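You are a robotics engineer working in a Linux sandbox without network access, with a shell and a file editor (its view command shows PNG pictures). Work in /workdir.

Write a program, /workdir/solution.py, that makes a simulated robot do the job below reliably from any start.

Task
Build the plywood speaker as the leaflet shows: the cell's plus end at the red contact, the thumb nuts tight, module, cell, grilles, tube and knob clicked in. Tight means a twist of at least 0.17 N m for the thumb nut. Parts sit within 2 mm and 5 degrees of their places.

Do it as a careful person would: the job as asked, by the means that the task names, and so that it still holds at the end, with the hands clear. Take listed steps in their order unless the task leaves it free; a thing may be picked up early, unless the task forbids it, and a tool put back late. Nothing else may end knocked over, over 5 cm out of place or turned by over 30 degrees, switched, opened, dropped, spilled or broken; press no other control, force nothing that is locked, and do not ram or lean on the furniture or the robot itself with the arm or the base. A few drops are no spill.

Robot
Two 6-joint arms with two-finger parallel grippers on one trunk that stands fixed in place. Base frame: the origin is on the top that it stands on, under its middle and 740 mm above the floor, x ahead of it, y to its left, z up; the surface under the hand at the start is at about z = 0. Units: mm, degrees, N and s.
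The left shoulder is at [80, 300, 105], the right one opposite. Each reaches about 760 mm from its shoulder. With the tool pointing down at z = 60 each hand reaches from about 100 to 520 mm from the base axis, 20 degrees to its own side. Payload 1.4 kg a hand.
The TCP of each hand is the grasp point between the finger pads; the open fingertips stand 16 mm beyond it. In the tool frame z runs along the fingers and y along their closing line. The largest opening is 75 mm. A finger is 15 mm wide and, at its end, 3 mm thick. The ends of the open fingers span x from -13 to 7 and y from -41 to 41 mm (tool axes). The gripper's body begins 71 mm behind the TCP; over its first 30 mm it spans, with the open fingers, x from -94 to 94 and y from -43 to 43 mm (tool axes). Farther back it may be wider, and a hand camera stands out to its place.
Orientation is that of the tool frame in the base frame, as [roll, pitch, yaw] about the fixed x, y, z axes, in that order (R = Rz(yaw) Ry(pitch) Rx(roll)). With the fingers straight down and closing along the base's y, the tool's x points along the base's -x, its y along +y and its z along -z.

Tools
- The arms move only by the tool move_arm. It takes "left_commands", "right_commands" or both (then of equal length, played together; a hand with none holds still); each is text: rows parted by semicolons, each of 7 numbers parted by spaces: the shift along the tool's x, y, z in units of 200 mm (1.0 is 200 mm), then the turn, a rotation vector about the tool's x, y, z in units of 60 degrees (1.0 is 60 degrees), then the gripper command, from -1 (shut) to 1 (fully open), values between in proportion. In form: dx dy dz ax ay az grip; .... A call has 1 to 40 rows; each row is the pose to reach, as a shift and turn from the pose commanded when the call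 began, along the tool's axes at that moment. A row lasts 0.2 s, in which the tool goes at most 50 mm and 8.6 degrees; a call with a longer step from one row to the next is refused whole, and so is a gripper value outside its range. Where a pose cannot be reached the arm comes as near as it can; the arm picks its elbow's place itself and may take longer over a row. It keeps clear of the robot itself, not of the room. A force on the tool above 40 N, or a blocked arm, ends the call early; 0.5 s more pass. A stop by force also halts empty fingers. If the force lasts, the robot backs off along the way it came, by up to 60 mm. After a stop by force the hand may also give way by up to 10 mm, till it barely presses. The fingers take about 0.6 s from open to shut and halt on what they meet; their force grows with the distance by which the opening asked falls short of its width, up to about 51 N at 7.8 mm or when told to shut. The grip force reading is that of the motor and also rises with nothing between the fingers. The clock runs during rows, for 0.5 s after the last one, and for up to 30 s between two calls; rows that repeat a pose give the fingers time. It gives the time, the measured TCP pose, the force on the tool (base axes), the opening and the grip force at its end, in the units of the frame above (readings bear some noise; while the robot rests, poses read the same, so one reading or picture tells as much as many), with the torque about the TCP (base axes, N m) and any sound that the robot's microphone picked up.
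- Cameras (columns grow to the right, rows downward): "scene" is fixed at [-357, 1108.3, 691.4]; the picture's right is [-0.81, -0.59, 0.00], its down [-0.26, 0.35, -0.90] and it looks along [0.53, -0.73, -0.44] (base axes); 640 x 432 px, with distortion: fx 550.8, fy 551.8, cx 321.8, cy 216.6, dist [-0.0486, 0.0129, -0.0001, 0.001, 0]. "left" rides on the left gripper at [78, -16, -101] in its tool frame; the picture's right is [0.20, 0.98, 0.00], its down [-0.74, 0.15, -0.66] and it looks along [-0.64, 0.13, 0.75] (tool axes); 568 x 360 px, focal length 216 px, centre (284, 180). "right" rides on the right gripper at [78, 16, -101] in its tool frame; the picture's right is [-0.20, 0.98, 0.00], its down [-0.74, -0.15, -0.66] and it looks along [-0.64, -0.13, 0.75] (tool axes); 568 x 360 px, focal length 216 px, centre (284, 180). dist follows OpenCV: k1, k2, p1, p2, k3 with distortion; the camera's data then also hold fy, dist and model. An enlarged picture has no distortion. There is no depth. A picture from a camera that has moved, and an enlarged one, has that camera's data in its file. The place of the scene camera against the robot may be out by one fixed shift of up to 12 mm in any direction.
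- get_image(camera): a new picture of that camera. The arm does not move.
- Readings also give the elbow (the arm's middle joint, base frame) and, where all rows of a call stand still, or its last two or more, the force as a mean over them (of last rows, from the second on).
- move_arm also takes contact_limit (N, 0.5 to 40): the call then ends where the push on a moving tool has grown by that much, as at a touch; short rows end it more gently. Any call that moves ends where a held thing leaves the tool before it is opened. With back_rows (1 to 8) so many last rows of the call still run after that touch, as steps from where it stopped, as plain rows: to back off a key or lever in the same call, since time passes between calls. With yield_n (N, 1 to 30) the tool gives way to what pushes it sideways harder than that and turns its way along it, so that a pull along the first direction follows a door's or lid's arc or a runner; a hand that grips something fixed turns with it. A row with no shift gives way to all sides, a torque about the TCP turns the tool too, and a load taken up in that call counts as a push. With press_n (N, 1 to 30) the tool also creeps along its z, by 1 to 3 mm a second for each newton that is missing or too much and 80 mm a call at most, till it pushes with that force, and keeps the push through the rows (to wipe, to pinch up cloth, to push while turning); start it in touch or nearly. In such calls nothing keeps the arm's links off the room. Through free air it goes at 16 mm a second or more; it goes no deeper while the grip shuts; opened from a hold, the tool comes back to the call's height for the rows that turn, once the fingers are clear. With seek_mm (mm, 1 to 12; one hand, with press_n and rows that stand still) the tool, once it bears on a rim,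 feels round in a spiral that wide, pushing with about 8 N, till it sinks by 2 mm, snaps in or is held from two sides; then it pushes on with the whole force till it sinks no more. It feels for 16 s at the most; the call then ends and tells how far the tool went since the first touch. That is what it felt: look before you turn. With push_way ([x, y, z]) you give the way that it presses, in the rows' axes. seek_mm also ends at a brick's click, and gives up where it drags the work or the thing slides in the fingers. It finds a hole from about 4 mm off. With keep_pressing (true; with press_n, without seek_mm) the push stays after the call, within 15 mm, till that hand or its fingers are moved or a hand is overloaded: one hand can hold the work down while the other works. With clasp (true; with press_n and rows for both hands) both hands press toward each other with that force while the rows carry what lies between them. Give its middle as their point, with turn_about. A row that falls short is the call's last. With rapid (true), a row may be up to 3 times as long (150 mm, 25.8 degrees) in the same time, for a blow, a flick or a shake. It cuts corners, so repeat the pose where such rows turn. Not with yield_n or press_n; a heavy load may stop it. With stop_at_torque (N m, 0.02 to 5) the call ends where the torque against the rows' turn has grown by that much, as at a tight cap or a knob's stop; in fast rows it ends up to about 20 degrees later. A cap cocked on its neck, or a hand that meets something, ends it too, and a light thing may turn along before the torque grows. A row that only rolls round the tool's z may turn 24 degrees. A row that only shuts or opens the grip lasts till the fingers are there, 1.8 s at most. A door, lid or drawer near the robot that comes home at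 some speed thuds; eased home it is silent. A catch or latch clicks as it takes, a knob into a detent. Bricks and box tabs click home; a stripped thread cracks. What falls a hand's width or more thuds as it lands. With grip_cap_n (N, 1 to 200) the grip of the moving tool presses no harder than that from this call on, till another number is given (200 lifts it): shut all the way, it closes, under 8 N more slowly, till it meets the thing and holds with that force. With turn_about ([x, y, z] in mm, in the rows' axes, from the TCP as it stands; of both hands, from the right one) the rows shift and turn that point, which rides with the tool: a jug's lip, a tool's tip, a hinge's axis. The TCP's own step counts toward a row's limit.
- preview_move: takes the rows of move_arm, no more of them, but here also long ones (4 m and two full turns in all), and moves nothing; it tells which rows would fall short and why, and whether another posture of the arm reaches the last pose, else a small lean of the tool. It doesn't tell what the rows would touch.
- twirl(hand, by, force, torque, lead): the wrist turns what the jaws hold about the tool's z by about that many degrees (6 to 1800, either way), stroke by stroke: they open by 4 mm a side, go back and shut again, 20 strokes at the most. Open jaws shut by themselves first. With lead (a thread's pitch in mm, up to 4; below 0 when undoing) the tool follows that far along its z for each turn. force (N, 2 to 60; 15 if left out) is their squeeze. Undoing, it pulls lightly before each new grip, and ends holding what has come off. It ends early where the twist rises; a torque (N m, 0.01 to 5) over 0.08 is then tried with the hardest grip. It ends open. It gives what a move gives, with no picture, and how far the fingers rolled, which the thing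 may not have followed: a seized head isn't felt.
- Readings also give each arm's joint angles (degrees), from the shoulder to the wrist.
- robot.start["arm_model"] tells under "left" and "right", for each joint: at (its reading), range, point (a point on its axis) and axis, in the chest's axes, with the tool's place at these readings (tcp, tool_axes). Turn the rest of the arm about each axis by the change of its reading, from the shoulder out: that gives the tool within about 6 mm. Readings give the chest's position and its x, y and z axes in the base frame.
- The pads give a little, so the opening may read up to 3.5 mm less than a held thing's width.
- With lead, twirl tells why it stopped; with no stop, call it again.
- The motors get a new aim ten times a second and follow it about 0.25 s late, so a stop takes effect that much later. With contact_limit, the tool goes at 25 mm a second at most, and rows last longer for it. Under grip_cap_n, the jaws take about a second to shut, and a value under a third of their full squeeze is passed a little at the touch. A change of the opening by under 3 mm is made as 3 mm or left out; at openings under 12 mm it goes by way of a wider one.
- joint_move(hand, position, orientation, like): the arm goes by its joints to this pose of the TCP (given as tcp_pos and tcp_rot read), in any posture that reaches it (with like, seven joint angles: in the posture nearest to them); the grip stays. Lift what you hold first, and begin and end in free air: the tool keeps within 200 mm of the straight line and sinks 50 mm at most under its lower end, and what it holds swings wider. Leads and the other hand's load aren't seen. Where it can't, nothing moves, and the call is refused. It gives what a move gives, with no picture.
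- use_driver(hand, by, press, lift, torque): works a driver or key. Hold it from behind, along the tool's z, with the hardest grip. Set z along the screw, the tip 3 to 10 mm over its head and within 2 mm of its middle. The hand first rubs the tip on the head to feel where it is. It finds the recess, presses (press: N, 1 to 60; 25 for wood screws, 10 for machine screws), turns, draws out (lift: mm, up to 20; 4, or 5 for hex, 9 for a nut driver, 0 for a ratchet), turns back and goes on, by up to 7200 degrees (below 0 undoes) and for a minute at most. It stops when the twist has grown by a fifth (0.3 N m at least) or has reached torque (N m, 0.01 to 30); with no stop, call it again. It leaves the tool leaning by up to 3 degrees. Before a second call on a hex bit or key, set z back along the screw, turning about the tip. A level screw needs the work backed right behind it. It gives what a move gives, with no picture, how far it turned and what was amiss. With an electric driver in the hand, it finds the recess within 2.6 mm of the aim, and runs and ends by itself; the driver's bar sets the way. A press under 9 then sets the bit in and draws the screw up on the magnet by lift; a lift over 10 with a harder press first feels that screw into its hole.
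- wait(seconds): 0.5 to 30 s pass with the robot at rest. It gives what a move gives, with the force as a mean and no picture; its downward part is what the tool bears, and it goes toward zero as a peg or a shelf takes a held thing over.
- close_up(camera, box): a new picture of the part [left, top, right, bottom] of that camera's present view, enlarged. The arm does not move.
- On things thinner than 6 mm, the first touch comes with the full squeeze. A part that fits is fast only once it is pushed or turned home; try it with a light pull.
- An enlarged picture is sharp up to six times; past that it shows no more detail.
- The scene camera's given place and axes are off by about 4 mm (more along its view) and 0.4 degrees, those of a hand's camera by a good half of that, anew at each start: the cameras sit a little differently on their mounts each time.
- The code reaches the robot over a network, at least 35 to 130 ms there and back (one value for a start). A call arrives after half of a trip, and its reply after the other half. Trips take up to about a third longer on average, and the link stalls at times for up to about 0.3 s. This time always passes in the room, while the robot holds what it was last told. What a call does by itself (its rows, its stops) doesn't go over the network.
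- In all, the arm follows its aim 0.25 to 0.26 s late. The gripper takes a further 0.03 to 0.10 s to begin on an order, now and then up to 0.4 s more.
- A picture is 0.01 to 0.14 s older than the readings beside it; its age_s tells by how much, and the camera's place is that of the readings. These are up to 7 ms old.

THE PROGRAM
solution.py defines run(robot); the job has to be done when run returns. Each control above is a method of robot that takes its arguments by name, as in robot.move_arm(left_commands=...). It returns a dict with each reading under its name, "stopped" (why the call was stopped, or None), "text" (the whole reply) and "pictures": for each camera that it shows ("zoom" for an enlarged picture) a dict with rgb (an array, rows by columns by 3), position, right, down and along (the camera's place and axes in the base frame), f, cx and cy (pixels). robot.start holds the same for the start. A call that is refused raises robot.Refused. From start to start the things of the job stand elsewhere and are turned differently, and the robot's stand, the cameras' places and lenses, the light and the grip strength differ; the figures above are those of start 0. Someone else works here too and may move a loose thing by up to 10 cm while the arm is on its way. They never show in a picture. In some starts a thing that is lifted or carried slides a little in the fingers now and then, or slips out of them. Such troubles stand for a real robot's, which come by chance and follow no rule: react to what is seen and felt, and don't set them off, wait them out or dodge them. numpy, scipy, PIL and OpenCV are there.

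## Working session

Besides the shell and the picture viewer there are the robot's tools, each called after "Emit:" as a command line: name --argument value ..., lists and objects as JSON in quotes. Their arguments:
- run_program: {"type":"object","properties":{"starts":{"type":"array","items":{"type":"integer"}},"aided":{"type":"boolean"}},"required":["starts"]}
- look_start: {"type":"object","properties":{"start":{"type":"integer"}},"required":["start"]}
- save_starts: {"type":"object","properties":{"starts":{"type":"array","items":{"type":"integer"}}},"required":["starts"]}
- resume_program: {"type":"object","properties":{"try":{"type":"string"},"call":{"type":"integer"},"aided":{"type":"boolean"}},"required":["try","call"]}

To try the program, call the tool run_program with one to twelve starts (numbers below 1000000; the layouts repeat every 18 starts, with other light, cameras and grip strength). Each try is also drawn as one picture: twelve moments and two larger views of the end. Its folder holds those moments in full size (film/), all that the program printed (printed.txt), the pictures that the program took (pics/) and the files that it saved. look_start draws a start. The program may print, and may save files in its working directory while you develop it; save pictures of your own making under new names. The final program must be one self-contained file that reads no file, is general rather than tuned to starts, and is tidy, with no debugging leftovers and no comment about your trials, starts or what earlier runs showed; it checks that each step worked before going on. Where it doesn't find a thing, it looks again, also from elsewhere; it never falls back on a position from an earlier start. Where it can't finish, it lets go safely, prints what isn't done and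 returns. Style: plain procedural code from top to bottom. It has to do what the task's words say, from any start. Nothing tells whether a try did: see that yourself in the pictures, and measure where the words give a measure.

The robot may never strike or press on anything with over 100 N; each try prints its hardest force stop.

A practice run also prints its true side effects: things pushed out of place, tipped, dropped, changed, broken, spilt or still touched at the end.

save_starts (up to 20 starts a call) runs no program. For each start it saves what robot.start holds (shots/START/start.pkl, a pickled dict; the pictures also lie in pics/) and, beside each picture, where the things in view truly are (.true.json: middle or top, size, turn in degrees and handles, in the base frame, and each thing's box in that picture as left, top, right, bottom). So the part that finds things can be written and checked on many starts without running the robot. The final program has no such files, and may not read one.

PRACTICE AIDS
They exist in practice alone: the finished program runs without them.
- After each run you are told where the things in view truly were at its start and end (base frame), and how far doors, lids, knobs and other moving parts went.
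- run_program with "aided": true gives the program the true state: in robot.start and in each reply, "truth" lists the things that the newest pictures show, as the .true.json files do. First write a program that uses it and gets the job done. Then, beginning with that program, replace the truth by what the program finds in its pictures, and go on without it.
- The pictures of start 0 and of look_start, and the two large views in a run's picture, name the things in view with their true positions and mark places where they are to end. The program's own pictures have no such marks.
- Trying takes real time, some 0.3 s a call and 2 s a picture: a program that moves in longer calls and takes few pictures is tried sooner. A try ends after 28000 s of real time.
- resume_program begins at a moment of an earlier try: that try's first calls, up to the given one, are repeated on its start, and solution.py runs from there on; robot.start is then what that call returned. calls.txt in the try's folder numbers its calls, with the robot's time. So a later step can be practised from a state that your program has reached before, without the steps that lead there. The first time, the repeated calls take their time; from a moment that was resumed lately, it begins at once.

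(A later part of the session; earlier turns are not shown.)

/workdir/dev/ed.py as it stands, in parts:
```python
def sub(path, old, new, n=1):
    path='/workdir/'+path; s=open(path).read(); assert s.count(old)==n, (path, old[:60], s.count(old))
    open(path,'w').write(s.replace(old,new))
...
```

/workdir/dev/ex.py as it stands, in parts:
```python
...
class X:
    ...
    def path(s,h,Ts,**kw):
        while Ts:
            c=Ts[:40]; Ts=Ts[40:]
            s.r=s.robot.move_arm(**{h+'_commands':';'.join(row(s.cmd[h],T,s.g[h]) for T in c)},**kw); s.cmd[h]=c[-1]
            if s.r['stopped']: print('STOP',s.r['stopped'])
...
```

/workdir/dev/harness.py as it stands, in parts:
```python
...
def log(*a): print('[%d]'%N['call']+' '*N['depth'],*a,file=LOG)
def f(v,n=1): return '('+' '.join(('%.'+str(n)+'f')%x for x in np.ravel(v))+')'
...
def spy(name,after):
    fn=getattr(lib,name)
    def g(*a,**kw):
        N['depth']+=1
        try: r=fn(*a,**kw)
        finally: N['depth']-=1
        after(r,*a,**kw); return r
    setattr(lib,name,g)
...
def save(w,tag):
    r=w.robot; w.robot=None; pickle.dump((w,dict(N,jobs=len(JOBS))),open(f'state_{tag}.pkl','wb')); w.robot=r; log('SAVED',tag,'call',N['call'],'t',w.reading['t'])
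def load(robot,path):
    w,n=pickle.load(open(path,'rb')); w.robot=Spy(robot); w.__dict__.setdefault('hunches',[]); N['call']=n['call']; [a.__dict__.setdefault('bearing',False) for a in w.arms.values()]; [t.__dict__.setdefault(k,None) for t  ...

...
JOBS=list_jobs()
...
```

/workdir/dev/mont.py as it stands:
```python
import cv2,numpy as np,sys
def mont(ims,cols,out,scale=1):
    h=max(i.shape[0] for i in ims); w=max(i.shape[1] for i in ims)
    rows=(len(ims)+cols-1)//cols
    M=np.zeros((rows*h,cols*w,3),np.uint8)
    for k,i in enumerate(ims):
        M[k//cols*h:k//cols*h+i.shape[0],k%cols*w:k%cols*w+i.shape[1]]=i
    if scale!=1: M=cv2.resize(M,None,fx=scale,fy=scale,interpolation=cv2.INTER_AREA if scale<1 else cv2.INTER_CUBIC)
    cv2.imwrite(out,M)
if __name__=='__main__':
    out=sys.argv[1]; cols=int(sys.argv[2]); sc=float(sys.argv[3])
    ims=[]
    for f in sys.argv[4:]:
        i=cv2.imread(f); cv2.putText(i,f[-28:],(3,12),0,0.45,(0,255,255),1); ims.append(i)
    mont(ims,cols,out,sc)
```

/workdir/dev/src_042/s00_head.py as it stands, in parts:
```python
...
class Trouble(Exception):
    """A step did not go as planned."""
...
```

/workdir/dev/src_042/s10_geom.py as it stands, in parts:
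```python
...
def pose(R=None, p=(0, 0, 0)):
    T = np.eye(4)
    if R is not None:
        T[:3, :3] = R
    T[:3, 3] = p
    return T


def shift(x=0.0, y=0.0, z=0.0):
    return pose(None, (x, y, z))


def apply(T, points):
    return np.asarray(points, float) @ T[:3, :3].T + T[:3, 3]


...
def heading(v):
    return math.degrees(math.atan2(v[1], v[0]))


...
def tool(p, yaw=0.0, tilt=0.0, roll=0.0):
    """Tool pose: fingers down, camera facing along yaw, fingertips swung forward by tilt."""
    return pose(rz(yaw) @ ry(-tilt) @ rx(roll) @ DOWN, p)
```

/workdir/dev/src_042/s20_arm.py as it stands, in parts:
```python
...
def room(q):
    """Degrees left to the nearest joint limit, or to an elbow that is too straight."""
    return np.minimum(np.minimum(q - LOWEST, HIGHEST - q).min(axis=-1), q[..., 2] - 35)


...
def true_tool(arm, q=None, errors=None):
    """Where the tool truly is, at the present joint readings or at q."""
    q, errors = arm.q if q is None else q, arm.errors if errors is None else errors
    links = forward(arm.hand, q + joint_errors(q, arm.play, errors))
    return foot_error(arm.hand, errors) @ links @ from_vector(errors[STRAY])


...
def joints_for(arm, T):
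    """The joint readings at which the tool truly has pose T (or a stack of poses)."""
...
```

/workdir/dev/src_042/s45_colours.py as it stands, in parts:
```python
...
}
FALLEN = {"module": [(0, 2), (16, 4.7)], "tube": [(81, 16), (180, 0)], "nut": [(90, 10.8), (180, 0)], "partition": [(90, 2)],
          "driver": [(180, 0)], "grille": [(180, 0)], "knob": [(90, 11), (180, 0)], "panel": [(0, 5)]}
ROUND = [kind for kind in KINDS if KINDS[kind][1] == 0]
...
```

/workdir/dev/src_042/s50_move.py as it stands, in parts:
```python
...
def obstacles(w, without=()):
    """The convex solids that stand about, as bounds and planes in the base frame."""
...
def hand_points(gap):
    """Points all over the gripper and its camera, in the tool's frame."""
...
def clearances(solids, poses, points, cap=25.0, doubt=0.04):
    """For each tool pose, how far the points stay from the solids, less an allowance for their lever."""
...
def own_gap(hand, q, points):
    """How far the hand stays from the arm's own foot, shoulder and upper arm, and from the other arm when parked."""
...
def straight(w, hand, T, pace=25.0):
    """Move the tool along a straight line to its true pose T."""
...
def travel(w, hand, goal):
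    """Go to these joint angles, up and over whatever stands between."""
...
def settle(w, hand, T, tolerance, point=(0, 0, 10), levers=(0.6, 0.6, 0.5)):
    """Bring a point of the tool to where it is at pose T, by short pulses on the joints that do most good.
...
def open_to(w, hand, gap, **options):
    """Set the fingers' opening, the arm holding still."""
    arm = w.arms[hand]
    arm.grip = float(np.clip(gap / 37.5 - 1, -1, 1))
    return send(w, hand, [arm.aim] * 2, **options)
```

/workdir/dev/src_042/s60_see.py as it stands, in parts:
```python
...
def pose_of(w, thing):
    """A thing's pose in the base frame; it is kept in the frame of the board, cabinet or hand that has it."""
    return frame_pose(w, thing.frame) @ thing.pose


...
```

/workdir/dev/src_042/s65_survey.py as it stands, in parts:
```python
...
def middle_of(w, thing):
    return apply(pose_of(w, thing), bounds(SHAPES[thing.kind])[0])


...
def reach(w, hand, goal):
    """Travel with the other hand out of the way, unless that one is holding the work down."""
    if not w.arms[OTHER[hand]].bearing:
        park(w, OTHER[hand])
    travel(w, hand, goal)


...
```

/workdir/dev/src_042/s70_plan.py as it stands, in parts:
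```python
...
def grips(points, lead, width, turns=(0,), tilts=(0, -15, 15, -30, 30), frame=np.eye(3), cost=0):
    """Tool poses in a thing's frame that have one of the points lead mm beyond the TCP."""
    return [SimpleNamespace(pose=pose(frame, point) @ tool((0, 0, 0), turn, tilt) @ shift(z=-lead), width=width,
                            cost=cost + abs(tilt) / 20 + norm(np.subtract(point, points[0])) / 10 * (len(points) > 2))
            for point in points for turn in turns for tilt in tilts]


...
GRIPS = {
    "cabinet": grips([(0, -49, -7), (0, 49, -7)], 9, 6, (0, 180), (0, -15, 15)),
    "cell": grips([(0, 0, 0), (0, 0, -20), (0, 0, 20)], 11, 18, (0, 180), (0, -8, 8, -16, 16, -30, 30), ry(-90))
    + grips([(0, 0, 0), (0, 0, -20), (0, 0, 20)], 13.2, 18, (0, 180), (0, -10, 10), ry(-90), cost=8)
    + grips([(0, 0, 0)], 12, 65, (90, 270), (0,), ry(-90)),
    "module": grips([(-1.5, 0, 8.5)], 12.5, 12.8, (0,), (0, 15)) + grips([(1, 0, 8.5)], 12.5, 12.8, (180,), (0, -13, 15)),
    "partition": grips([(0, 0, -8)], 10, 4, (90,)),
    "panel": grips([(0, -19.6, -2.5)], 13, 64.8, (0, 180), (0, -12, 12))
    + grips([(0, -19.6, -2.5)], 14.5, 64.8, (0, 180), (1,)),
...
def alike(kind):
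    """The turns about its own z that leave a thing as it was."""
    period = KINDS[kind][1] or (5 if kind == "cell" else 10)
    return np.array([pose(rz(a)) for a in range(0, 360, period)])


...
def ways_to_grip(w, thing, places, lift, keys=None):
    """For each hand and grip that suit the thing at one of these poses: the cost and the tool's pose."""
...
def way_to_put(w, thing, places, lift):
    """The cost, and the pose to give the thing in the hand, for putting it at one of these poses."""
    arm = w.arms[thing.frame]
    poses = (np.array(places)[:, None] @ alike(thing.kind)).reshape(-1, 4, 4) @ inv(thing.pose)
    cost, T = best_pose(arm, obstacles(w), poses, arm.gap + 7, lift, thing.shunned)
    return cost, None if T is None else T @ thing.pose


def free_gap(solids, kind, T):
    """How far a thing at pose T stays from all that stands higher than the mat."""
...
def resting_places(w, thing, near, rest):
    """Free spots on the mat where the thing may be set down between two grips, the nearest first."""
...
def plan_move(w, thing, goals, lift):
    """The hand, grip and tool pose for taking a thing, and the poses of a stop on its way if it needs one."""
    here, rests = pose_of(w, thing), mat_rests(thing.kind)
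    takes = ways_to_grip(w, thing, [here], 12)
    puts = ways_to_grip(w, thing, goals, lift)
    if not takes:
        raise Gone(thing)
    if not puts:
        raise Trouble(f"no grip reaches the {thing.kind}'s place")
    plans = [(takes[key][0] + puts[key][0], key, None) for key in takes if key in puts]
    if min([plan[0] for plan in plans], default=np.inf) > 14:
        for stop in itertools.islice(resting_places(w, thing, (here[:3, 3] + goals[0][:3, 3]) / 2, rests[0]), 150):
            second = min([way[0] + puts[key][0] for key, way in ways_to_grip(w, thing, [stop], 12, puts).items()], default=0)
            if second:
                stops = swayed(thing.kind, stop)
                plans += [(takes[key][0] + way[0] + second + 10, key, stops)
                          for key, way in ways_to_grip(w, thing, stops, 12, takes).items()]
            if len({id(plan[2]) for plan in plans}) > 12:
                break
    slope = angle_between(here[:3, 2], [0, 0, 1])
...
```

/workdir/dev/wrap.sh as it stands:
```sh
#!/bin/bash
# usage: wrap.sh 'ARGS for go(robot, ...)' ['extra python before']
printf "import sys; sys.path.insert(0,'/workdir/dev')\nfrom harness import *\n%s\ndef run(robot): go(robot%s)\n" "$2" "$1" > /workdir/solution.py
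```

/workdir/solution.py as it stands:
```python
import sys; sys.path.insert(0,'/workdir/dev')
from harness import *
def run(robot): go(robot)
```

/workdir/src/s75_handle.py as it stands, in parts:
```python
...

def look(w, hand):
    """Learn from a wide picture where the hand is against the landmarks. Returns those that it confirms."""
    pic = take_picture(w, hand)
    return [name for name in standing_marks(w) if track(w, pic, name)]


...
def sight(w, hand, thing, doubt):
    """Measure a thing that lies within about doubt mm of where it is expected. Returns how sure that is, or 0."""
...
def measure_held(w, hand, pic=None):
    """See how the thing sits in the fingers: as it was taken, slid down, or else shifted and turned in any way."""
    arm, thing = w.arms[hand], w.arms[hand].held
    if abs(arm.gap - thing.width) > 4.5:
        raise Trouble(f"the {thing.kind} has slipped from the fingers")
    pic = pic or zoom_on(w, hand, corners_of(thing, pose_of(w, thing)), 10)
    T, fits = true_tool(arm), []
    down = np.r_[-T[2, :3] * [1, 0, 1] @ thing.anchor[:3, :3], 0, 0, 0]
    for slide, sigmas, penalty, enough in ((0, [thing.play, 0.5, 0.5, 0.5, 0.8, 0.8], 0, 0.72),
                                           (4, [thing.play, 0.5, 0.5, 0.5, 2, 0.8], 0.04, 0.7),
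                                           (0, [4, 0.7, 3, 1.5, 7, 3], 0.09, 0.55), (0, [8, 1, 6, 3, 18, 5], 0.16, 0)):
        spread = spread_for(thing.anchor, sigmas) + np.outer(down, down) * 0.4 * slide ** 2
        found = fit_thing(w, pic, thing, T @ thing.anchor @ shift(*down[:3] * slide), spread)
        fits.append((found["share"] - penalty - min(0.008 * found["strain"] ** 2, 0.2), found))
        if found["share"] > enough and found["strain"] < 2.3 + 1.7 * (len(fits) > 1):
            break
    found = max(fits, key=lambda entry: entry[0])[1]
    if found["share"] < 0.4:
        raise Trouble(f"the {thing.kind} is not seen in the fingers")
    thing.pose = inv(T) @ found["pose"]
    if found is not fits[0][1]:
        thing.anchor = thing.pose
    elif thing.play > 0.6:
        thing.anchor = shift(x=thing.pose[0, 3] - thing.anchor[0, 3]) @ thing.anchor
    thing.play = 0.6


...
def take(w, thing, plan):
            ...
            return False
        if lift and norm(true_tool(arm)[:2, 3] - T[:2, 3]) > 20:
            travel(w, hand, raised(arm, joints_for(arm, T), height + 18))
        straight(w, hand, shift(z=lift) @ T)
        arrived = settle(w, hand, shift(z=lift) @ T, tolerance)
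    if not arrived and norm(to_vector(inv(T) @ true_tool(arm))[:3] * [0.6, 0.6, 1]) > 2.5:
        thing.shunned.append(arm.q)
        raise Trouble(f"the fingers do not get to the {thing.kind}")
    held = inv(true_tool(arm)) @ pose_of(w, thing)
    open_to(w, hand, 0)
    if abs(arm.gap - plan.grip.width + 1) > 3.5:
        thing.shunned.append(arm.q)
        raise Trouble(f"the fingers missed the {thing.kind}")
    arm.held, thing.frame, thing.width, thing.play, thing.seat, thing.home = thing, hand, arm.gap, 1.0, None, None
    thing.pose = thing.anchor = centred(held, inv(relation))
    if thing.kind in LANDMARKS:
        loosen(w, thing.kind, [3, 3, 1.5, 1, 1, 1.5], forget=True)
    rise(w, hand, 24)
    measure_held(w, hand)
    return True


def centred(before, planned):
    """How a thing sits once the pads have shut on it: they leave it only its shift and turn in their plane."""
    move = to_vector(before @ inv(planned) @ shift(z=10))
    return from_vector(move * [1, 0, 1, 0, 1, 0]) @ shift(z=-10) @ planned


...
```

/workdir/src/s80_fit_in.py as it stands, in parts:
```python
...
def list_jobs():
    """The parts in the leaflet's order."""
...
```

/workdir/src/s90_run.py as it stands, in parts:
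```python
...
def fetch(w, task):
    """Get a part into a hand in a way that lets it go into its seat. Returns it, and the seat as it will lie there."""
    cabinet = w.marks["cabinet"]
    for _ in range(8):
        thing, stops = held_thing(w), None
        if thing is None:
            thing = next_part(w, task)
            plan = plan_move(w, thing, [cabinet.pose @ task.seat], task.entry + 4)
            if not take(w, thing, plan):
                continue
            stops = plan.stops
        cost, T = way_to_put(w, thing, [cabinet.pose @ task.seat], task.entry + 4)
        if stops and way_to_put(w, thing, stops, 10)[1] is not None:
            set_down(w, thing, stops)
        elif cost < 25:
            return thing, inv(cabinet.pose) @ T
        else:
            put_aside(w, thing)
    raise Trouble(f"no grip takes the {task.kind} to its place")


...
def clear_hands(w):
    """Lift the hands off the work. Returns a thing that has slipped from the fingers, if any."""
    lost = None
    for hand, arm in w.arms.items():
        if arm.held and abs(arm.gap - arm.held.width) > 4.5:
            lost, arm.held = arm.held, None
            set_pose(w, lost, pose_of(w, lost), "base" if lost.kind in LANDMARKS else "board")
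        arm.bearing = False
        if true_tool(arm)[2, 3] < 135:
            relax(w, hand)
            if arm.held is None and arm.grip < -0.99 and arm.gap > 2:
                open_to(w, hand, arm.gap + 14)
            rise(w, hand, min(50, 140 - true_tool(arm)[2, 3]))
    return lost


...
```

```bash
cd /workdir && sed -n '1,45p' src/s60_see.py; sed -n '68,70p' src/s10_geom.py; sed -n '1,20p;88,100p' src/s20_arm.py; grep -n -A14 "def partition_shape" src/s40_shapes.py;  grep -n -A22 "def fingers_shape" src/s*.py; sed -n '/^def lead_in/,/^def push_home/p' src/s80_fit_in.py | head -70; cat dev/t_plan.py | head -30; ls /tmp/ws*.pkl
```

```text
# ---------------------------------------------------------------- seeing

def new_thing(kind, frame="base", T=np.eye(4)):
    return SimpleNamespace(kind=kind, frame=frame, pose=T, merit=0.0, done=False, shunned=[], misses=0, seat=None, home=None)


def frame_pose(w, frame):
    if frame in SIDE:
        return true_tool(w.arms[frame])
    return np.eye(4) if frame == "base" else pose_of(w, w.marks[frame])


def pose_of(w, thing):
    """A thing's pose in the base frame; it is kept in the frame of the board, cabinet or hand that has it."""
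    return frame_pose(w, thing.frame) @ thing.pose


def set_pose(w, thing, T, frame):
    thing.frame, thing.pose = frame, inv(frame_pose(w, frame)) @ T


def take_picture(w, hand, box=None):
    """A picture, or a close-up, with where its camera truly was and what the fingers hid."""
    arm = w.arms[hand]
    if box is None:
        pic = call(w, "get_image", camera=hand)["pictures"][hand]
    else:
        pic = call(w, "close_up", camera=hand, box=[float(v) for v in box])["pictures"]["zoom"]
    return dict(pic, hand=hand, balance=arm.balance, camera=true_camera(arm),
                fingers=(fingers_shape(arm.gap), inv(camera_mount(arm)), 0.8))


def zoom_on(w, hand, points, margin=8.0, most=3.6):
    """A close-up of these points of the base frame, or None if they are not in view."""
    seen = apply(inv(true_camera(w.arms[hand])), points)
    uv = seen[:, :2] / np.maximum(seen[:, 2:], 1) * 216 + [284, 180]
    pad = margin * 216 / max(np.median(seen[:, 2]), 40)
    low, high = np.clip(uv.min(0) - pad, 0, [568, 360]), np.clip(uv.max(0) + pad, 0, [568, 360])
    if (high - low).min() < 2 * pad:
        return None
    size = np.array([568, 360]) * max(((high - low) / [568, 360]).max(), 1 / most)
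    corner = np.clip((low + high - size) / 2, 0, [568, 360] - size)
    return take_picture(w, hand, np.r_[corner, corner + size])


def tool(p, yaw=0.0, tilt=0.0, roll=0.0):
    """Tool pose: fingers down, camera facing along yaw, fingertips swung forward by tilt."""
    return pose(rz(yaw) @ ry(-tilt) @ rx(roll) @ DOWN, p)
# ---------------------------------------------------------------- the arms as they are read and as they truly stand

SIDE = {"left": 1, "right": -1}
OTHER = {"left": "right", "right": "left"}
LOWEST = np.array([-148, -88, 2, -88, 2, -118])
HIGHEST = np.array([173, 118, 175, 88, 178, 118])
WRIST_TO_TCP = np.array([44.0, 0.0, 166.2])
UPPER_ARM, FOREARM, FOREARM_BEND = 264.0, math.hypot(60, 245), math.atan2(60, 245)
STIFFNESS = np.array([80, 80, 80, 10, 10, 10]) * 1000 * (np.pi / 180) ** 2
BACKLASH = np.array([0.18, 0.1, 0.1, 0.1, 0.1, 0.1])
DRAG = np.array([[0.35, 1.0, 0.6, 0.6, 0.7, 0.75], [0.35, 1.0, 1.1, 0.5, 0.7, 0.7]])

OFFSET, CAMERA, SAG, PLAY = slice(0, 6), slice(6, 12), slice(12, 17), slice(17, 23)
FOOT, GAIN, STRAY = slice(23, 29), slice(29, 35), slice(35, 41)
ERROR_MEAN = np.r_[0, 0.2, 0, 0.3, -1, 0, np.zeros(6), 0.7, 0.6, 0.8, 1.6, -1.4,
                   -0.18, -0.04, -0.02, -0.04, -0.06, -0.03, np.zeros(18)]
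ERROR_SIGMA = np.r_[0.8, 0.9, 0.9, 1.2, 1.2, 2.5, 3, 3, 3.5, 0.7, 0.7, 0.7, np.full(5, 0.8),
                    np.full(6, 0.05), 3, 3, 3, 0.7, 0.7, 0.3, np.full(6, 1.0), np.full(3, 0.35), np.full(3, 0.1)]


def true_camera(arm, errors=None):
    return true_tool(arm, None, errors) @ camera_mount(arm, errors)


def joints_for(arm, T):
    """The joint readings at which the tool truly has pose T (or a stack of poses)."""
    links = inverse(arm.hand, inv(foot_error(arm.hand, arm.errors)) @ T @ inv(from_vector(arm.errors[STRAY])))
    q = links
    for _ in range(2):
        q = links - joint_errors(q, arm.play, arm.errors)
    return q


87:def partition_shape():
88-    s = new_shape()
89-    add_box(s, (-1.93, 1.93), (-45.2, 45.2), (-45.7, 0), step=2)
90-    return s
91-
92-
93-def board_shape():
94-    """The project board with its fixed holders; origin in the middle of the mat, x away from the robot."""
95-    s = new_shape()
96-    add_box(s, (-160, 160), (-360, 360), (-11, -1), edges=False)
97-    add_rectangle(s, -156, 156, -356, 356, 0, 5)
98-    add_rectangle(s, -159.7, 159.7, -359.3, 359.3, -1, 7)
99-    for y in (200, 260):
100-        add_box(s, (-50, 50), (y - 6.4, y + 6.4), (0, 11), step=4)
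101-    for y in (200, 285):
src/s40_shapes.py:115:def fingers_shape(gap):
src/s40_shapes.py-116-    """The fingers, and the rail that they run on, in the tool's frame."""
src/s40_shapes.py-117-    s = new_shape()
src/s40_shapes.py-118-    for side in (-1, 1):
src/s40_shapes.py-119-        inner, outer, back = (np.array(line) * [1, side, 1] + [0, side * gap / 2, 0] for line in FINGER_LINES)
src/s40_shapes.py-120-        for line in (inner, outer, back):
src/s40_shapes.py-121-            add_line(s, line[0], line[1], 1.5)
src/s40_shapes.py-122-            add_line(s, line[1], line[2], 2)
src/s40_shapes.py-123-        add_line(s, inner[0], outer[0], 0.6)
src/s40_shapes.py-124-        add_line(s, inner[0], back[0], 1.5)
src/s40_shapes.py-125-        add_solid(s, [line[k] for line in (inner, outer, back) for k in (0, 1)])
src/s40_shapes.py-126-        add_solid(s, [line[k] for line in (inner, outer, back) for k in (1, 2)] + [back[2] + [-49, 0, -23]])
src/s40_shapes.py-127-    add_box(s, (-98, 14), (-62, 62), (-90, -48), edges=False)
src/s40_shapes.py-128-    return s
src/s40_shapes.py-129-
src/s40_shapes.py-130-
src/s40_shapes.py-131-CORNERS = ((-1, -1), (-1, 1), (1, -1), (1, 1))
src/s40_shapes.py-132-FINGER_LINES = (((7, 0, 16), (7, 0.27, 0), (7.7, 3.16, -50)),
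src/s40_shapes.py-133-                ((7, 2.87, 16), (7, 7.66, -11.1), (7.7, 20.8, -44)),
src/s40_shapes.py-134-                ((-4.5, 0, 16), (-22.9, 0.27, -6), (-49, 3.16, -27)))
src/s40_shapes.py-135-SHAPES = {
src/s40_shapes.py-136-    "board": board_shape(),
src/s40_shapes.py-137-    "cabinet": cabinet_shape(False),
def lead_in(w, thing, task, seat):
    """Lead the held thing into its seat; where it catches, draw it back and try a little to the side."""
    hand = thing.frame
    approach(w, thing, task, seat)
    for n, (x, y) in enumerate(((0, 0), (0, 0), (0.7, 0), (-0.7, 0), (0, 0.7), (0, -0.7))):
        line_up(w, thing, task, shift(x, y) @ seat)
        if lower_in(w, thing, task, seat):
            return
        feel_depth(w, thing, task, seat)
        if n and task.press and misfit(w, thing, seat, task.foot)[2] < task.proud + 4.5:
            push_home(w, hand, task, 24)
        if clicked(w, task) or held_fast(w, hand):
            return
        straight(w, hand, tool_for(w, thing, seat, task.entry + task.clear + 2))
        watch(w, thing, seat)
    thing.shunned.append(w.arms[hand].q)
    if thing.kind in ROUND:
        put_aside(w, thing)
    raise Trouble(f"the {thing.kind} does not go into its place")


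def push_home(w, hand, task, most=54):
from lib import *
from truth import truth
import sys
def world(k):
    st=pickle.load(open(f'/workdir/shots/{k}/start.pkl','rb')); w=new_world(SimpleNamespace(start=st)); TR=truth(k); w.surveyed=True
    for t in TR:
        kind=t['kind']; c=np.array(t['centre'],float)
        if kind=='board': add_landmark(w,kind,pose(None,[c[0],c[1],11]))
        elif kind in LANDMARKS: add_landmark(w,kind,pose(rz(t['yaw']),[c[0],c[1],26 if kind=='panel' else 71]))
    B=w.marks['board'].pose
    for kind,hs in dict(module=[(-110,205)],tube=[(10,-205)],partition=[(0,200),(0,260)],nut=[(-115,-200),(-60,-255),(-60,-200)]).items():
        for h in hs:
            c=apply(B,[*h,0])
            if sum(t['kind']==kind for t in TR)<KINDS[kind][0] and all(norm(c[:2]-t['centre'][:2])>25 for t in TR): TR.append(dict(kind=kind,centre=[c[0],c[1],dict(module=39,tube=26,partition=34,nut=19)[kind]],yaw=-90,tilt=0))
    for t in TR:
        kind=t['kind']; c=np.array(t['centre'],float)
        if kind in LANDMARKS: continue
        R=rz(t['yaw'])@ry(90 if kind=='cell' else t['tilt']); th=new_thing(kind)
        set_pose(w,th,pose(R,c-R@bounds(SHAPES[kind])[0]+[0,0,.3]),'board'); w.things.append(th)
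    return w
SEATS=[('cell',pose(ry(90),(0,22,-35)),0),('module',shift(0,-24,-20.4),24),('partition',shift(44,0,0.3),50),('partition',shift(-44,0,.3),50),('panel',shift(0,0,5),22)]
SEATS+=[('nut',shift(123*a,40*b,20),14) for a,b in CORNERS]+[('driver',shift(84*a,0,11),32) for a in(1,-1)]+[('grille',shift(84*a,0,15),10) for a in(1,-1)]+[('tube',shift(0,22,12),27),('knob',shift(0,-24,23),15)]
if __name__=='__main__':
  for k in map(int,sys.argv[1:]):
    w=world(k); t0=time.time(); cab=w.marks['cabinet']; B=w.marks['board'].pose; sol=obstacles(w,[cab]); s=f'{k} '
    G=[B@pose(rz(-90),(-100,y,60)) for y in range(-50,51,5)]; G=[T for T in G if free_gap(sol,'cabinet',T)>9]
    G=min(G,key=lambda T:abs(T[1,3]-10)); s+='(%d,%d) '%tuple(G[:2,3])
    def pl(th,goals,lift):
        try: p=plan_move(w,th,goals,lift); return '%s%s%.0f%s '%(th.kind[:2],p.hand[0].upper(),p.cost,'*'*(p.stops is not None))
        except Trouble: return th.kind[:2]+'XXX%d,%d '%(len(ways_to_grip(w,th,[pose_of(w,th)],12)),len(ways_to_grip(w,th,goals,lift)))
/tmp/ws0.pkl
/tmp/ws1.pkl
/tmp/ws12.pkl
/tmp/ws13.pkl
/tmp/ws15.pkl
/tmp/ws16.pkl
/tmp/ws17.pkl
/tmp/ws19.pkl
/tmp/ws2.pkl
/tmp/ws21.pkl
/tmp/ws24.pkl
/tmp/ws25.pkl
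/tmp/ws26.pkl
/tmp/ws3.pkl
/tmp/ws30.pkl
/tmp/ws32.pkl
/tmp/ws33.pkl
/tmp/ws5.pkl
/tmp/ws6.pkl
/tmp/ws67.pkl
/tmp/ws7.pkl
/tmp/ws8.pkl
```

```bash
cd /workdir && export OMP_NUM_THREADS=1 && cat > src/s77_pass.py <<'EOF'
# ---------------------------------------------------------------- passing a fallen partition from hand to hand

def meeting(w, thing):
    """The best way for the hands to meet: the partition's pose in the giver's hand and in the room, and the taker's grip."""
    giver, taker, choices = w.arms[thing.frame], w.arms[OTHER[thing.frame]], []
    for turn in (np.eye(3), rx(180), ry(180), rz(180)):
        held = thing.pose @ pose(turn, (0, 0, -22.85)) @ shift(z=22.85)
        end = np.sign(inv(held)[1, 3])
        grip = grips([(0, -18 * end, -8)], 10, 4, (-90 * end,), (0,))[0].pose
        for x, yaw, roll in itertools.product((240, 280, 320), (-30, -15, 0, 15, 30), (35, 45, 55)):
            T = pose(rz(90 * SIDE[taker.hand] + yaw) @ ry(roll), (x, 0, 170))
            ways = [(giver, T @ inv(held))] + [(taker, T @ grip @ shift(z=-back)) for back in (0, 90)]
            if ways[0][1][2, 2] < 0:
                choices.append((min(room(joints_for(arm, U)) for arm, U in ways), held, T, grip))
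    return max(choices, key=lambda choice: choice[0])[1:]


def draw_back(w, hand, gap):
    """Open the fingers and take them back along their own axis."""
    open_to(w, hand, gap)
    straight(w, hand, true_tool(w.arms[hand]) @ shift(z=-45))


def hand_over(w, thing):
    """A partition that lay flat is held by its edges: the other hand takes it by its faces."""
    giver, taker = w.arms[thing.frame], w.arms[OTHER[thing.frame]]
    held, T, grip = meeting(w, thing)
    thing.pose = thing.anchor = held
    reach(w, giver.hand, joints_for(giver, T @ inv(held)))
    look(w, giver.hand)
    measure_held(w, giver.hand)
    taker.grip = 30 / 37.5 - 1
    travel(w, taker.hand, joints_for(taker, pose_of(w, thing) @ grip @ shift(z=-90)))
    try:
        for back, doubt in ((35, 6), (15, 2), (0, 0)):
            straight(w, taker.hand, pose_of(w, thing) @ grip @ shift(z=-back))
            if doubt:
                sight(w, taker.hand, thing, doubt)
        settle(w, taker.hand, pose_of(w, thing) @ grip, 1.2)
        shut_on(w, taker.hand, thing, grip, 4)
    except Trouble:
        draw_back(w, taker.hand, 30)
        raise
    giver.held = None
    draw_back(w, giver.hand, 62)
    measure_held(w, taker.hand)
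EOF
python3 - <<'EOF'
import sys; sys.path.insert(0,'/workdir/dev')
from ed import *
sub('src/s75_handle.py','''    held = inv(true_tool(arm)) @ pose_of(w, thing)
    open_to(w, hand, 0)
    if abs(arm.gap - plan.grip.width + 1) > 3.5:
        thing.shunned.append(arm.q)
        raise Trouble(f"the fingers missed the {thing.kind}")
    arm.held, thing.frame, thing.width, thing.play, thing.seat, thing.home = thing, hand, arm.gap, 1.0, None, None
    thing.pose = thing.anchor = centred(held, inv(relation))
''','''    shut_on(w, hand, thing, relation, plan.grip.width)
''')
sub('src/s75_handle.py','''def centred(before, planned):''','''def shut_on(w, hand, thing, grip, width):
    """Shut the fingers on a thing of this width; grip is the tool's planned pose in the thing's frame."""
    arm = w.arms[hand]
    held = inv(true_tool(arm)) @ pose_of(w, thing)
    open_to(w, hand, 0)
    if abs(arm.gap - width + 1) > min(3.5, 0.5 * width):
        thing.shunned.append(arm.q)
        raise Trouble(f"the fingers missed the {thing.kind}")
    arm.held, thing.frame, thing.width, thing.play, thing.seat, thing.home = thing, hand, arm.gap, 1.0, None, None
    thing.pose = thing.anchor = centred(held, inv(grip))


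def centred(before, planned):''')
sub('src/s75_handle.py','''def look(w, hand):''','''def slipped(arm):
    """Whether the fingers' opening shows that what they held has left them."""
    return abs(arm.gap - arm.held.width) > min(4.5, 0.6 * arm.held.width)


def look(w, hand):''')
sub('src/s75_handle.py','if abs(arm.gap - thing.width) > 4.5:','if slipped(arm):')
sub('src/s90_run.py','if arm.held and abs(arm.gap - arm.held.width) > 4.5:','if arm.held and slipped(arm):')
sub('src/s90_run.py','''            return thing, inv(cabinet.pose) @ T
''','''            return thing, inv(cabinet.pose) @ T
        elif thing.kind == "partition" and thing.width > 20:
            hand_over(w, thing)
''')
sub('src/s70_plan.py','''    "partition": grips([(0, 0, -8)], 10, 4, (90,)),''','''    "partition": grips([(0, 0, -8)], 10, 4, (90,))
    + [grip for end in (-1, 1) for grip in grips([(0, 36 * end, -22.85)], 13.9, 45.7, (90 * end,), (0, -12, 12), ry(90))],''')
sub('src/s70_plan.py','''    if min([plan[0] for plan in plans], default=np.inf) > 14:
''','''    if thing.kind == "partition":
        plans = plans or [(way[0], key, None) for key, way in takes.items()]
    elif min([plan[0] for plan in plans], default=np.inf) > 14:
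''')
sub('src/s45_colours.py','''"nut": [(90, 10.8), (180, 0)], "partition": [(90, 2)],
          "driver": [(180, 0)], "grille": [(180, 0)], "knob": [(90, 11), (180, 0)], "panel": [(0, 5)]}''','''"nut": [(90, 10.8), (180, 0)], "panel": [(0, 5)],
          "partition": [(90, 2), (76, 13)], "driver": [(180, 0)], "grille": [(180, 0)], "knob": [(90, 11), (180, 0)]}''')
EOF
grep -n "gap.*width\|width.*gap" src/s8*.py
cat > dev/t_pass.py <<'EOF'
from lib import *
w,n=pickle.load(open('/workdir/runs/042_start55/state_02.pkl','rb'))
print('call',n['call'])
for g in GRIPS['partition']: print(g.pose[:3,3], g.pose[:3,2], 'cam',apply(g.pose,[78,0,-101]))
th=[t for t in w.things if t.kind=='partition'][0]; print(pose_of(w,th)[:3,3]); B=w.marks['board'].pose
rng=np.random.default_rng(0); seat=list_jobs()[2].seat
for k in range(14):
    xy=[rng.uniform(-60,100),rng.choice([150,120,-130,-120,310])]; th.frame='board'; th.pose=pose(rz(rng.uniform(0,360))@ry(90),[*xy,2]); t0=time.time()
    try: p=plan_move(w,th,[w.marks['cabinet'].pose@seat],50)
    except Trouble as e: print(np.round(xy),e); continue
    held=inv(p.tool)@pose_of(w,th); th.frame=p.hand; th.pose=held
    h,T,grip=meeting(w,th); g,t=w.arms[p.hand],w.arms[OTHER[p.hand]]
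    qs=[joints_for(g,T@inv(h)),joints_for(t,T@grip),joints_for(t,T@grip@shift(z=-90))]
    A=apply(T@inv(h),hand_points(46)); Bp=apply(T@grip,hand_points(30))
    th.frame=t.hand; th.pose=inv(grip); t.gap=3; c=way_to_put(w,th,[w.marks['cabinet'].pose@seat],50)[0]
    print(np.round(xy),p.hand,'%.1f'%p.cost,T[:3,3],'room',np.round([room(q) for q in qs]),np.round(qs[0]),np.round(qs[1]),'gap %.0f'%norm(A[:,None]-Bp,axis=2).min(),'low %.0f'%min(A[:,2].min(),Bp[:,2].min()),'put %.1f'%c,'%.1fs'%(time.time()-t0))
EOF
cd dev && python3 t_pass.py
```

```text
call 236
[0. 0. 2.] [ 0.  0. -1.] cam [ -0. -78. 103.]
[0.   2.59 1.66] [-0.   -0.26 -0.97] cam [ -0.   -46.61 119.41]
[-0.   -2.59  1.66] [ 0.    0.26 -0.97] cam [  -0.   -104.07   79.03]
[0.   5.   0.66] [-0.   -0.5  -0.87] cam [ -0.   -12.05 127.13]
[-0.   -5.    0.66] [ 0.    0.5  -0.87] cam [  -0.   -123.05   49.13]
[ 13.9  -36.   -22.85] [-1.  0. -0.] cam [114.9   42.   -22.85]
[ 13.6  -38.89 -22.85] [-0.98  0.21 -0.  ] cam [128.61  16.41 -22.85]
[ 13.6  -33.11 -22.85] [-0.98 -0.21 -0.  ] cam [ 96.17  64.18 -22.85]
[ 13.9   36.   -22.85] [-1.  0. -0.] cam [114.9  -42.   -22.85]
[ 13.6   38.89 -22.85] [-0.98 -0.21 -0.  ] cam [128.61 -16.41 -22.85]
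[ 13.6   33.11 -22.85] [-0.98  0.21 -0.  ] cam [ 96.17 -64.18 -22.85]
[284.4  235.81  56.75]
[  42. -130.] the partition is not where it was
[-57. 120.] the partition is not where it was
[  86. -130.] the partition is not where it was
[  27. -120.] the partition is not where it was
[  71. -120.] the partition is not where it was
[-55. 150.] the partition is not where it was
[-32. 150.] the partition is not where it was
[-12. 310.] the partition is not where it was
[-55. 150.] left 2.5 [240.   0. 170.] room [17. 20. 18.] [30. 25. 84. 71. 35. 11.] [ 65. -15. 117.  43.  84. -98.] gap 42 low 126 put 2.1 0.2s
[ 44. 150.] the partition is not where it was
[   1. -130.] the partition is not where it was
[ 50. 310.] the partition is not where it was
[  50. -120.] right 8.8 [240.   0. 170.] room [15. 25. 22.] [29. 26. 83. 73. 34.  6.] [ 66. -16. 117.  42.  85. -93.] gap 42 low 126 put 2.3 0.2s
[ 55. 120.] the partition is not where it was
```

```bash
cd /workdir/dev && export OMP_NUM_THREADS=1 && cat > t_pass2.py <<'EOF'
from lib import *
w,n=pickle.load(open('/workdir/runs/042_start55/state_02.pkl','rb'))
B=w.marks['board'].pose; print(B[:3,3],heading(B[:3,0]))
for t in w.things: print(t.kind,apply(inv(B),middle_of(w,t)).round(),end='; ')
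print()
th=[t for t in w.things if t.kind=='partition'][0]
rng=np.random.default_rng(0); sol=obstacles(w,[th]); ok=0; n=0
while n<40:
    xy=[rng.uniform(-100,100),rng.uniform(100,330)]; th.frame='board'; th.pose=pose(rz(rng.uniform(0,360))@ry(90),[*xy,2])
    g=free_gap(sol,'partition',pose_of(w,th))
    if g<1: continue
    n+=1; ways=ways_to_grip(w,th,[pose_of(w,th)],12); ok+=bool(ways)
    if not ways:
        P=(pose_of(w,th)@alike('partition')); s=''
        for k in (5,8):
            for U in P@GRIPS['partition'][k].pose:
                if U[2,2]<0: q=joints_for(w.arms['left'],U); s+=' room %.0f clr %.1f own %.0f|'%(room(q),clearances(sol,U[None],hand_points(50),8)[0],own_gap('left',q,hand_points(50)))
        print(np.round(xy),'gap %.0f'%g,s)
print(ok,n)
EOF
python3 t_pass2.py
```

```text
[286.62 -24.45  11.03] 0.3053450186615256
board [0. 0. 0.]; panel [70. -0. 13.]; cabinet [-102.   34.   40.]; partition [ -1. 260.  23.]; tube [  10. -205.   15.]; cell [-81.  35.  25.]; partition [  0. 200.  23.]; nut [ -78. -252.    7.]; module [-127.   34.   57.]; nut [ -60. -200.    7.]; nut [-112. -163.    7.]; grille [ 100. -205.    5.]; grille [ 126. -318.    5.]; driver [108. 200.  17.]; driver [148. 313.  17.]; knob [  11. -276.    8.]; nut [225.   4.  -0.]; 
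[-97. 287.] gap 2  room 30 clr -26.1 own 16| room 25 clr -1.1 own -13|
[ 71. 108.] gap 6  room 23 clr -1.5 own 177| room -26 clr -1.0 own 131|
[-83. 292.] gap 5  room 36 clr -4.4 own 35| room -19 clr -38.1 own -50|
[-33. 135.] gap 4  room 33 clr -4.0 own 109| room 16 clr -2.8 own 131|
[-19. 146.] gap 3  room -48 clr -3.7 own 30| room 32 clr -3.9 own 122|
[ 86. 126.] gap 6  room 22 clr -1.4 own 171| room -31 clr -1.1 own 144|
[-87. 294.] gap 2  room 20 clr -13.8 own -26| room 34 clr -1.0 own 8|
[ 12. 160.] gap 6  room -12 clr -4.4 own 69| room 30 clr -1.2 own 178|
[ 78. 152.] gap 6  room -50 clr -2.2 own 116| room 24 clr -1.5 own 149|
[ 99. 173.] gap 6  room -53 clr -2.2 own 136| room 21 clr -1.4 own 155|
[ 72. 157.] gap 6  room -57 clr -4.2 own 108| room 25 clr -1.5 own 150|
[  5. 120.] gap 4  room 2 clr -3.8 own 116| room 33 clr -4.7 own 128|
[ 14. 101.] gap 6  room 31 clr -1.3 own 200| room 3 clr -4.0 own 68|
[ 45. 120.] gap 6  room 30 clr -1.3 own 155| room 30 clr -1.5 own 220|
[-85. 116.] gap 3  room 35 clr -3.5 own 65| room 36 clr -4.6 own 69|
[ 14. 122.] gap 6  room 32 clr -2.0 own 139| room 33 clr -1.3 own 190|
[-30. 139.] gap 4  room 35 clr -3.4 own 104| room 35 clr -2.9 own 146|
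[ 35. 183.] gap 2  room 15 clr -1.8 own 89| room 31 clr -2.5 own 219|
[ 12. 103.] gap 6  room 29 clr -1.3 own 171| room -24 clr -3.8 own 79|
[ 80. 179.] gap 2  room -27 clr -1.0 own 136| room 24 clr -4.6 own 176|
[-49. 117.] gap 3  room -23 clr -3.6 own 43| room 33 clr -2.9 own 119|
[ 45. 119.] gap 6  room 29 clr -1.2 own 141| room 28 clr -1.5 own 230|
[ -7. 290.] gap 4  room 35 clr -1.9 own 94| room -34 clr -11.3 own 28|
[ 50. 120.] gap 6  room 29 clr -1.4 own 169| room 28 clr -1.3 own 217|
[-81. 101.] gap 3  room 35 clr -7.0 own 105| room 35 clr -3.2 own 111|
[ -5. 159.] gap 3  room -48 clr -3.9 own 46| room 31 clr -0.9 own 137|
[ 21. 144.] gap 6  room -55 clr -4.9 own 61| room 29 clr -1.2 own 140|
[-20. 168.] gap 3  room 7 clr -4.4 own 50| room 33 clr -1.1 own 183|
[ 18. 178.] gap 3  room 8 clr -5.7 own 69| room 32 clr -2.0 own 203|
[-71. 103.] gap 3  room 33 clr -4.1 own 136| room 11 clr -5.3 own 97|
[-70. 146.] gap 3  room 35 clr -4.0 own 93| room 20 clr -2.0 own 98|
[ 79. 139.] gap 6  room -64 clr -0.9 own 114| room 22 clr -1.5 own 152|
[-76. 118.] gap 3  room 33 clr -2.8 own 122| room -26 clr -3.1 own 49|
[-29. 151.] gap 3  room 12 clr -4.2 own 63| room 33 clr -1.1 own 174|
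6 40
```

```bash
cd /workdir/dev && export OMP_NUM_THREADS=1 && cat > t_pass2.py <<'EOF'
from lib import *
w,n=pickle.load(open('/workdir/runs/042_start55/state_02.pkl','rb'))
B=w.marks['board'].pose
th=[t for t in w.things if t.kind=='partition'][0]
rng=np.random.default_rng(0); sol=obstacles(w,[th]); ok=0; n=0
while n<24:
    xy=[rng.uniform(-100,100),rng.uniform(100,330)]; th.frame='board'; th.pose=pose(rz(rng.uniform(0,360))@ry(90),[*xy,2])
    g=free_gap(sol,'partition',pose_of(w,th))
    if g<7: continue
    n+=1; ways=ways_to_grip(w,th,[pose_of(w,th)],12); ok+=bool(ways)
    if not ways:
        P=(pose_of(w,th)@alike('partition')); s=''
        for k in (5,8):
            for U in P@GRIPS['partition'][k].pose:
                if U[2,2]<0:
                    q=joints_for(w.arms['left'],U); hp=hand_points(50); c=np.array([clearances(sol,U[None],p[None],8)[0] for p in hp])
                    if room(q)>2: s+=' clr %.1f at %s -> %s own %.0f|'%(c.min(),hp[c.argmin()].round(),apply(inv(B)@U,hp[c.argmin()]).round(),own_gap('left',q,hp))
        print(np.round(xy),'gap %.0f'%g,s)
print(ok,n)
EOF
python3 t_pass2.py; sed -n '99,113p' ../src/s40_shapes.py
```

```text
[-38. 116.] gap 9  clr -3.9 at [ -6. -40. -35.] -> [-53.  73.  51.] own 142|
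[-86. 294.] gap 8  clr -27.4 at [-98. -46. -52.] -> [-51. 425.  68.] own 3| clr -2.1 at [-98.  62. -52.] -> [-58. 157.  68.] own 14|
[ 86. 306.] gap 7  clr -6.9 at [-20. -30.  -3.] -> [141. 321.  19.] own 163|
21 24
    for y in (200, 260):
        add_box(s, (-50, 50), (y - 6.4, y + 6.4), (0, 11), step=4)
    for y in (200, 285):
        add_round(s, 0, 21, 7.4, 21, 108, y, 3)
        add_circle(s, 108, y, 7.4, 21, 3)
        add_circle(s, 108, y, 7.4, 16.6, 3)
    for y in (275, 315):
        for xs, height in (((-121, -99), 2), ((-121.5, -119), 11), ((-101, -98.5), 11)):
            add_box(s, xs, (y - 2.5, y + 2.5), (0, height), edges=False)
    for x, y in ((-115, -200), (-115, -255), (-60, -200), (-60, -255)):
        add_round(s, 0, 2.2, 5, 1.5, x, y, outline=False)
    add_box(s, (-126, -94), (181, 229), (0, 8), edges=False)
    add_box(s, (-4.3, 24.3), (-219.3, -190.7), (0, 9.4), step=4)
    return s
```

```bash
cd /workdir && cat > dev/drop.py <<'EOF'
# practice hook: lets the first partition fall, to exercise the recovery
import harness, lib
from harness import *
def drop_partition(how):
    _take=lib.take; state={}
    JOBS[:]=[j for j in JOBS if j.kind=='partition'][:1]
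    def take(w,thing,plan):
        r=_take(w,thing,plan)
        if r and thing.kind=='partition' and not state:
            state['done']=1; h=plan.hand; arm=w.arms[h]; T=true_tool(arm); B=w.marks['board'].pose
            if how=='flat':
                stop=next(resting_places(w,thing,pose_of(w,thing)[:3,3]+[0,-60,0],(90,2)))
                c=apply(stop,[0,0,-22.85]); U=tool([c[0],c[1],72],heading(-T[:3,0]),0,18); travel(w,h,joints_for(arm,U))
            elif how!='here': straight(w,h,shift(*how)@T)
            log('DROP at',f(pose_of(w,thing)[:3,3])); open_to(w,h,25); open_to(w,h,0); save(w,'dropped')
        return r
    lib.take=take
    spy('hand_over',lambda r,w,t:log('HANDED OVER'))
    _ho=lib.hand_over
    def ho(w,t): save(w,'hand'); _ho(w,t)
    lib.hand_over=ho
EOF
dev/wrap.sh '' "from drop import *
how={73:'here',74:(0,-25,20),75:'flat',77:'flat'}.get(START)
if how: drop_partition(how)"; cat solution.py
```

```text
import sys; sys.path.insert(0,'/workdir/dev')
from harness import *
from drop import *
how={73:'here',74:(0,-25,20),75:'flat',77:'flat'}.get(START)
if how: drop_partition(how)
def run(robot): go(robot)
```

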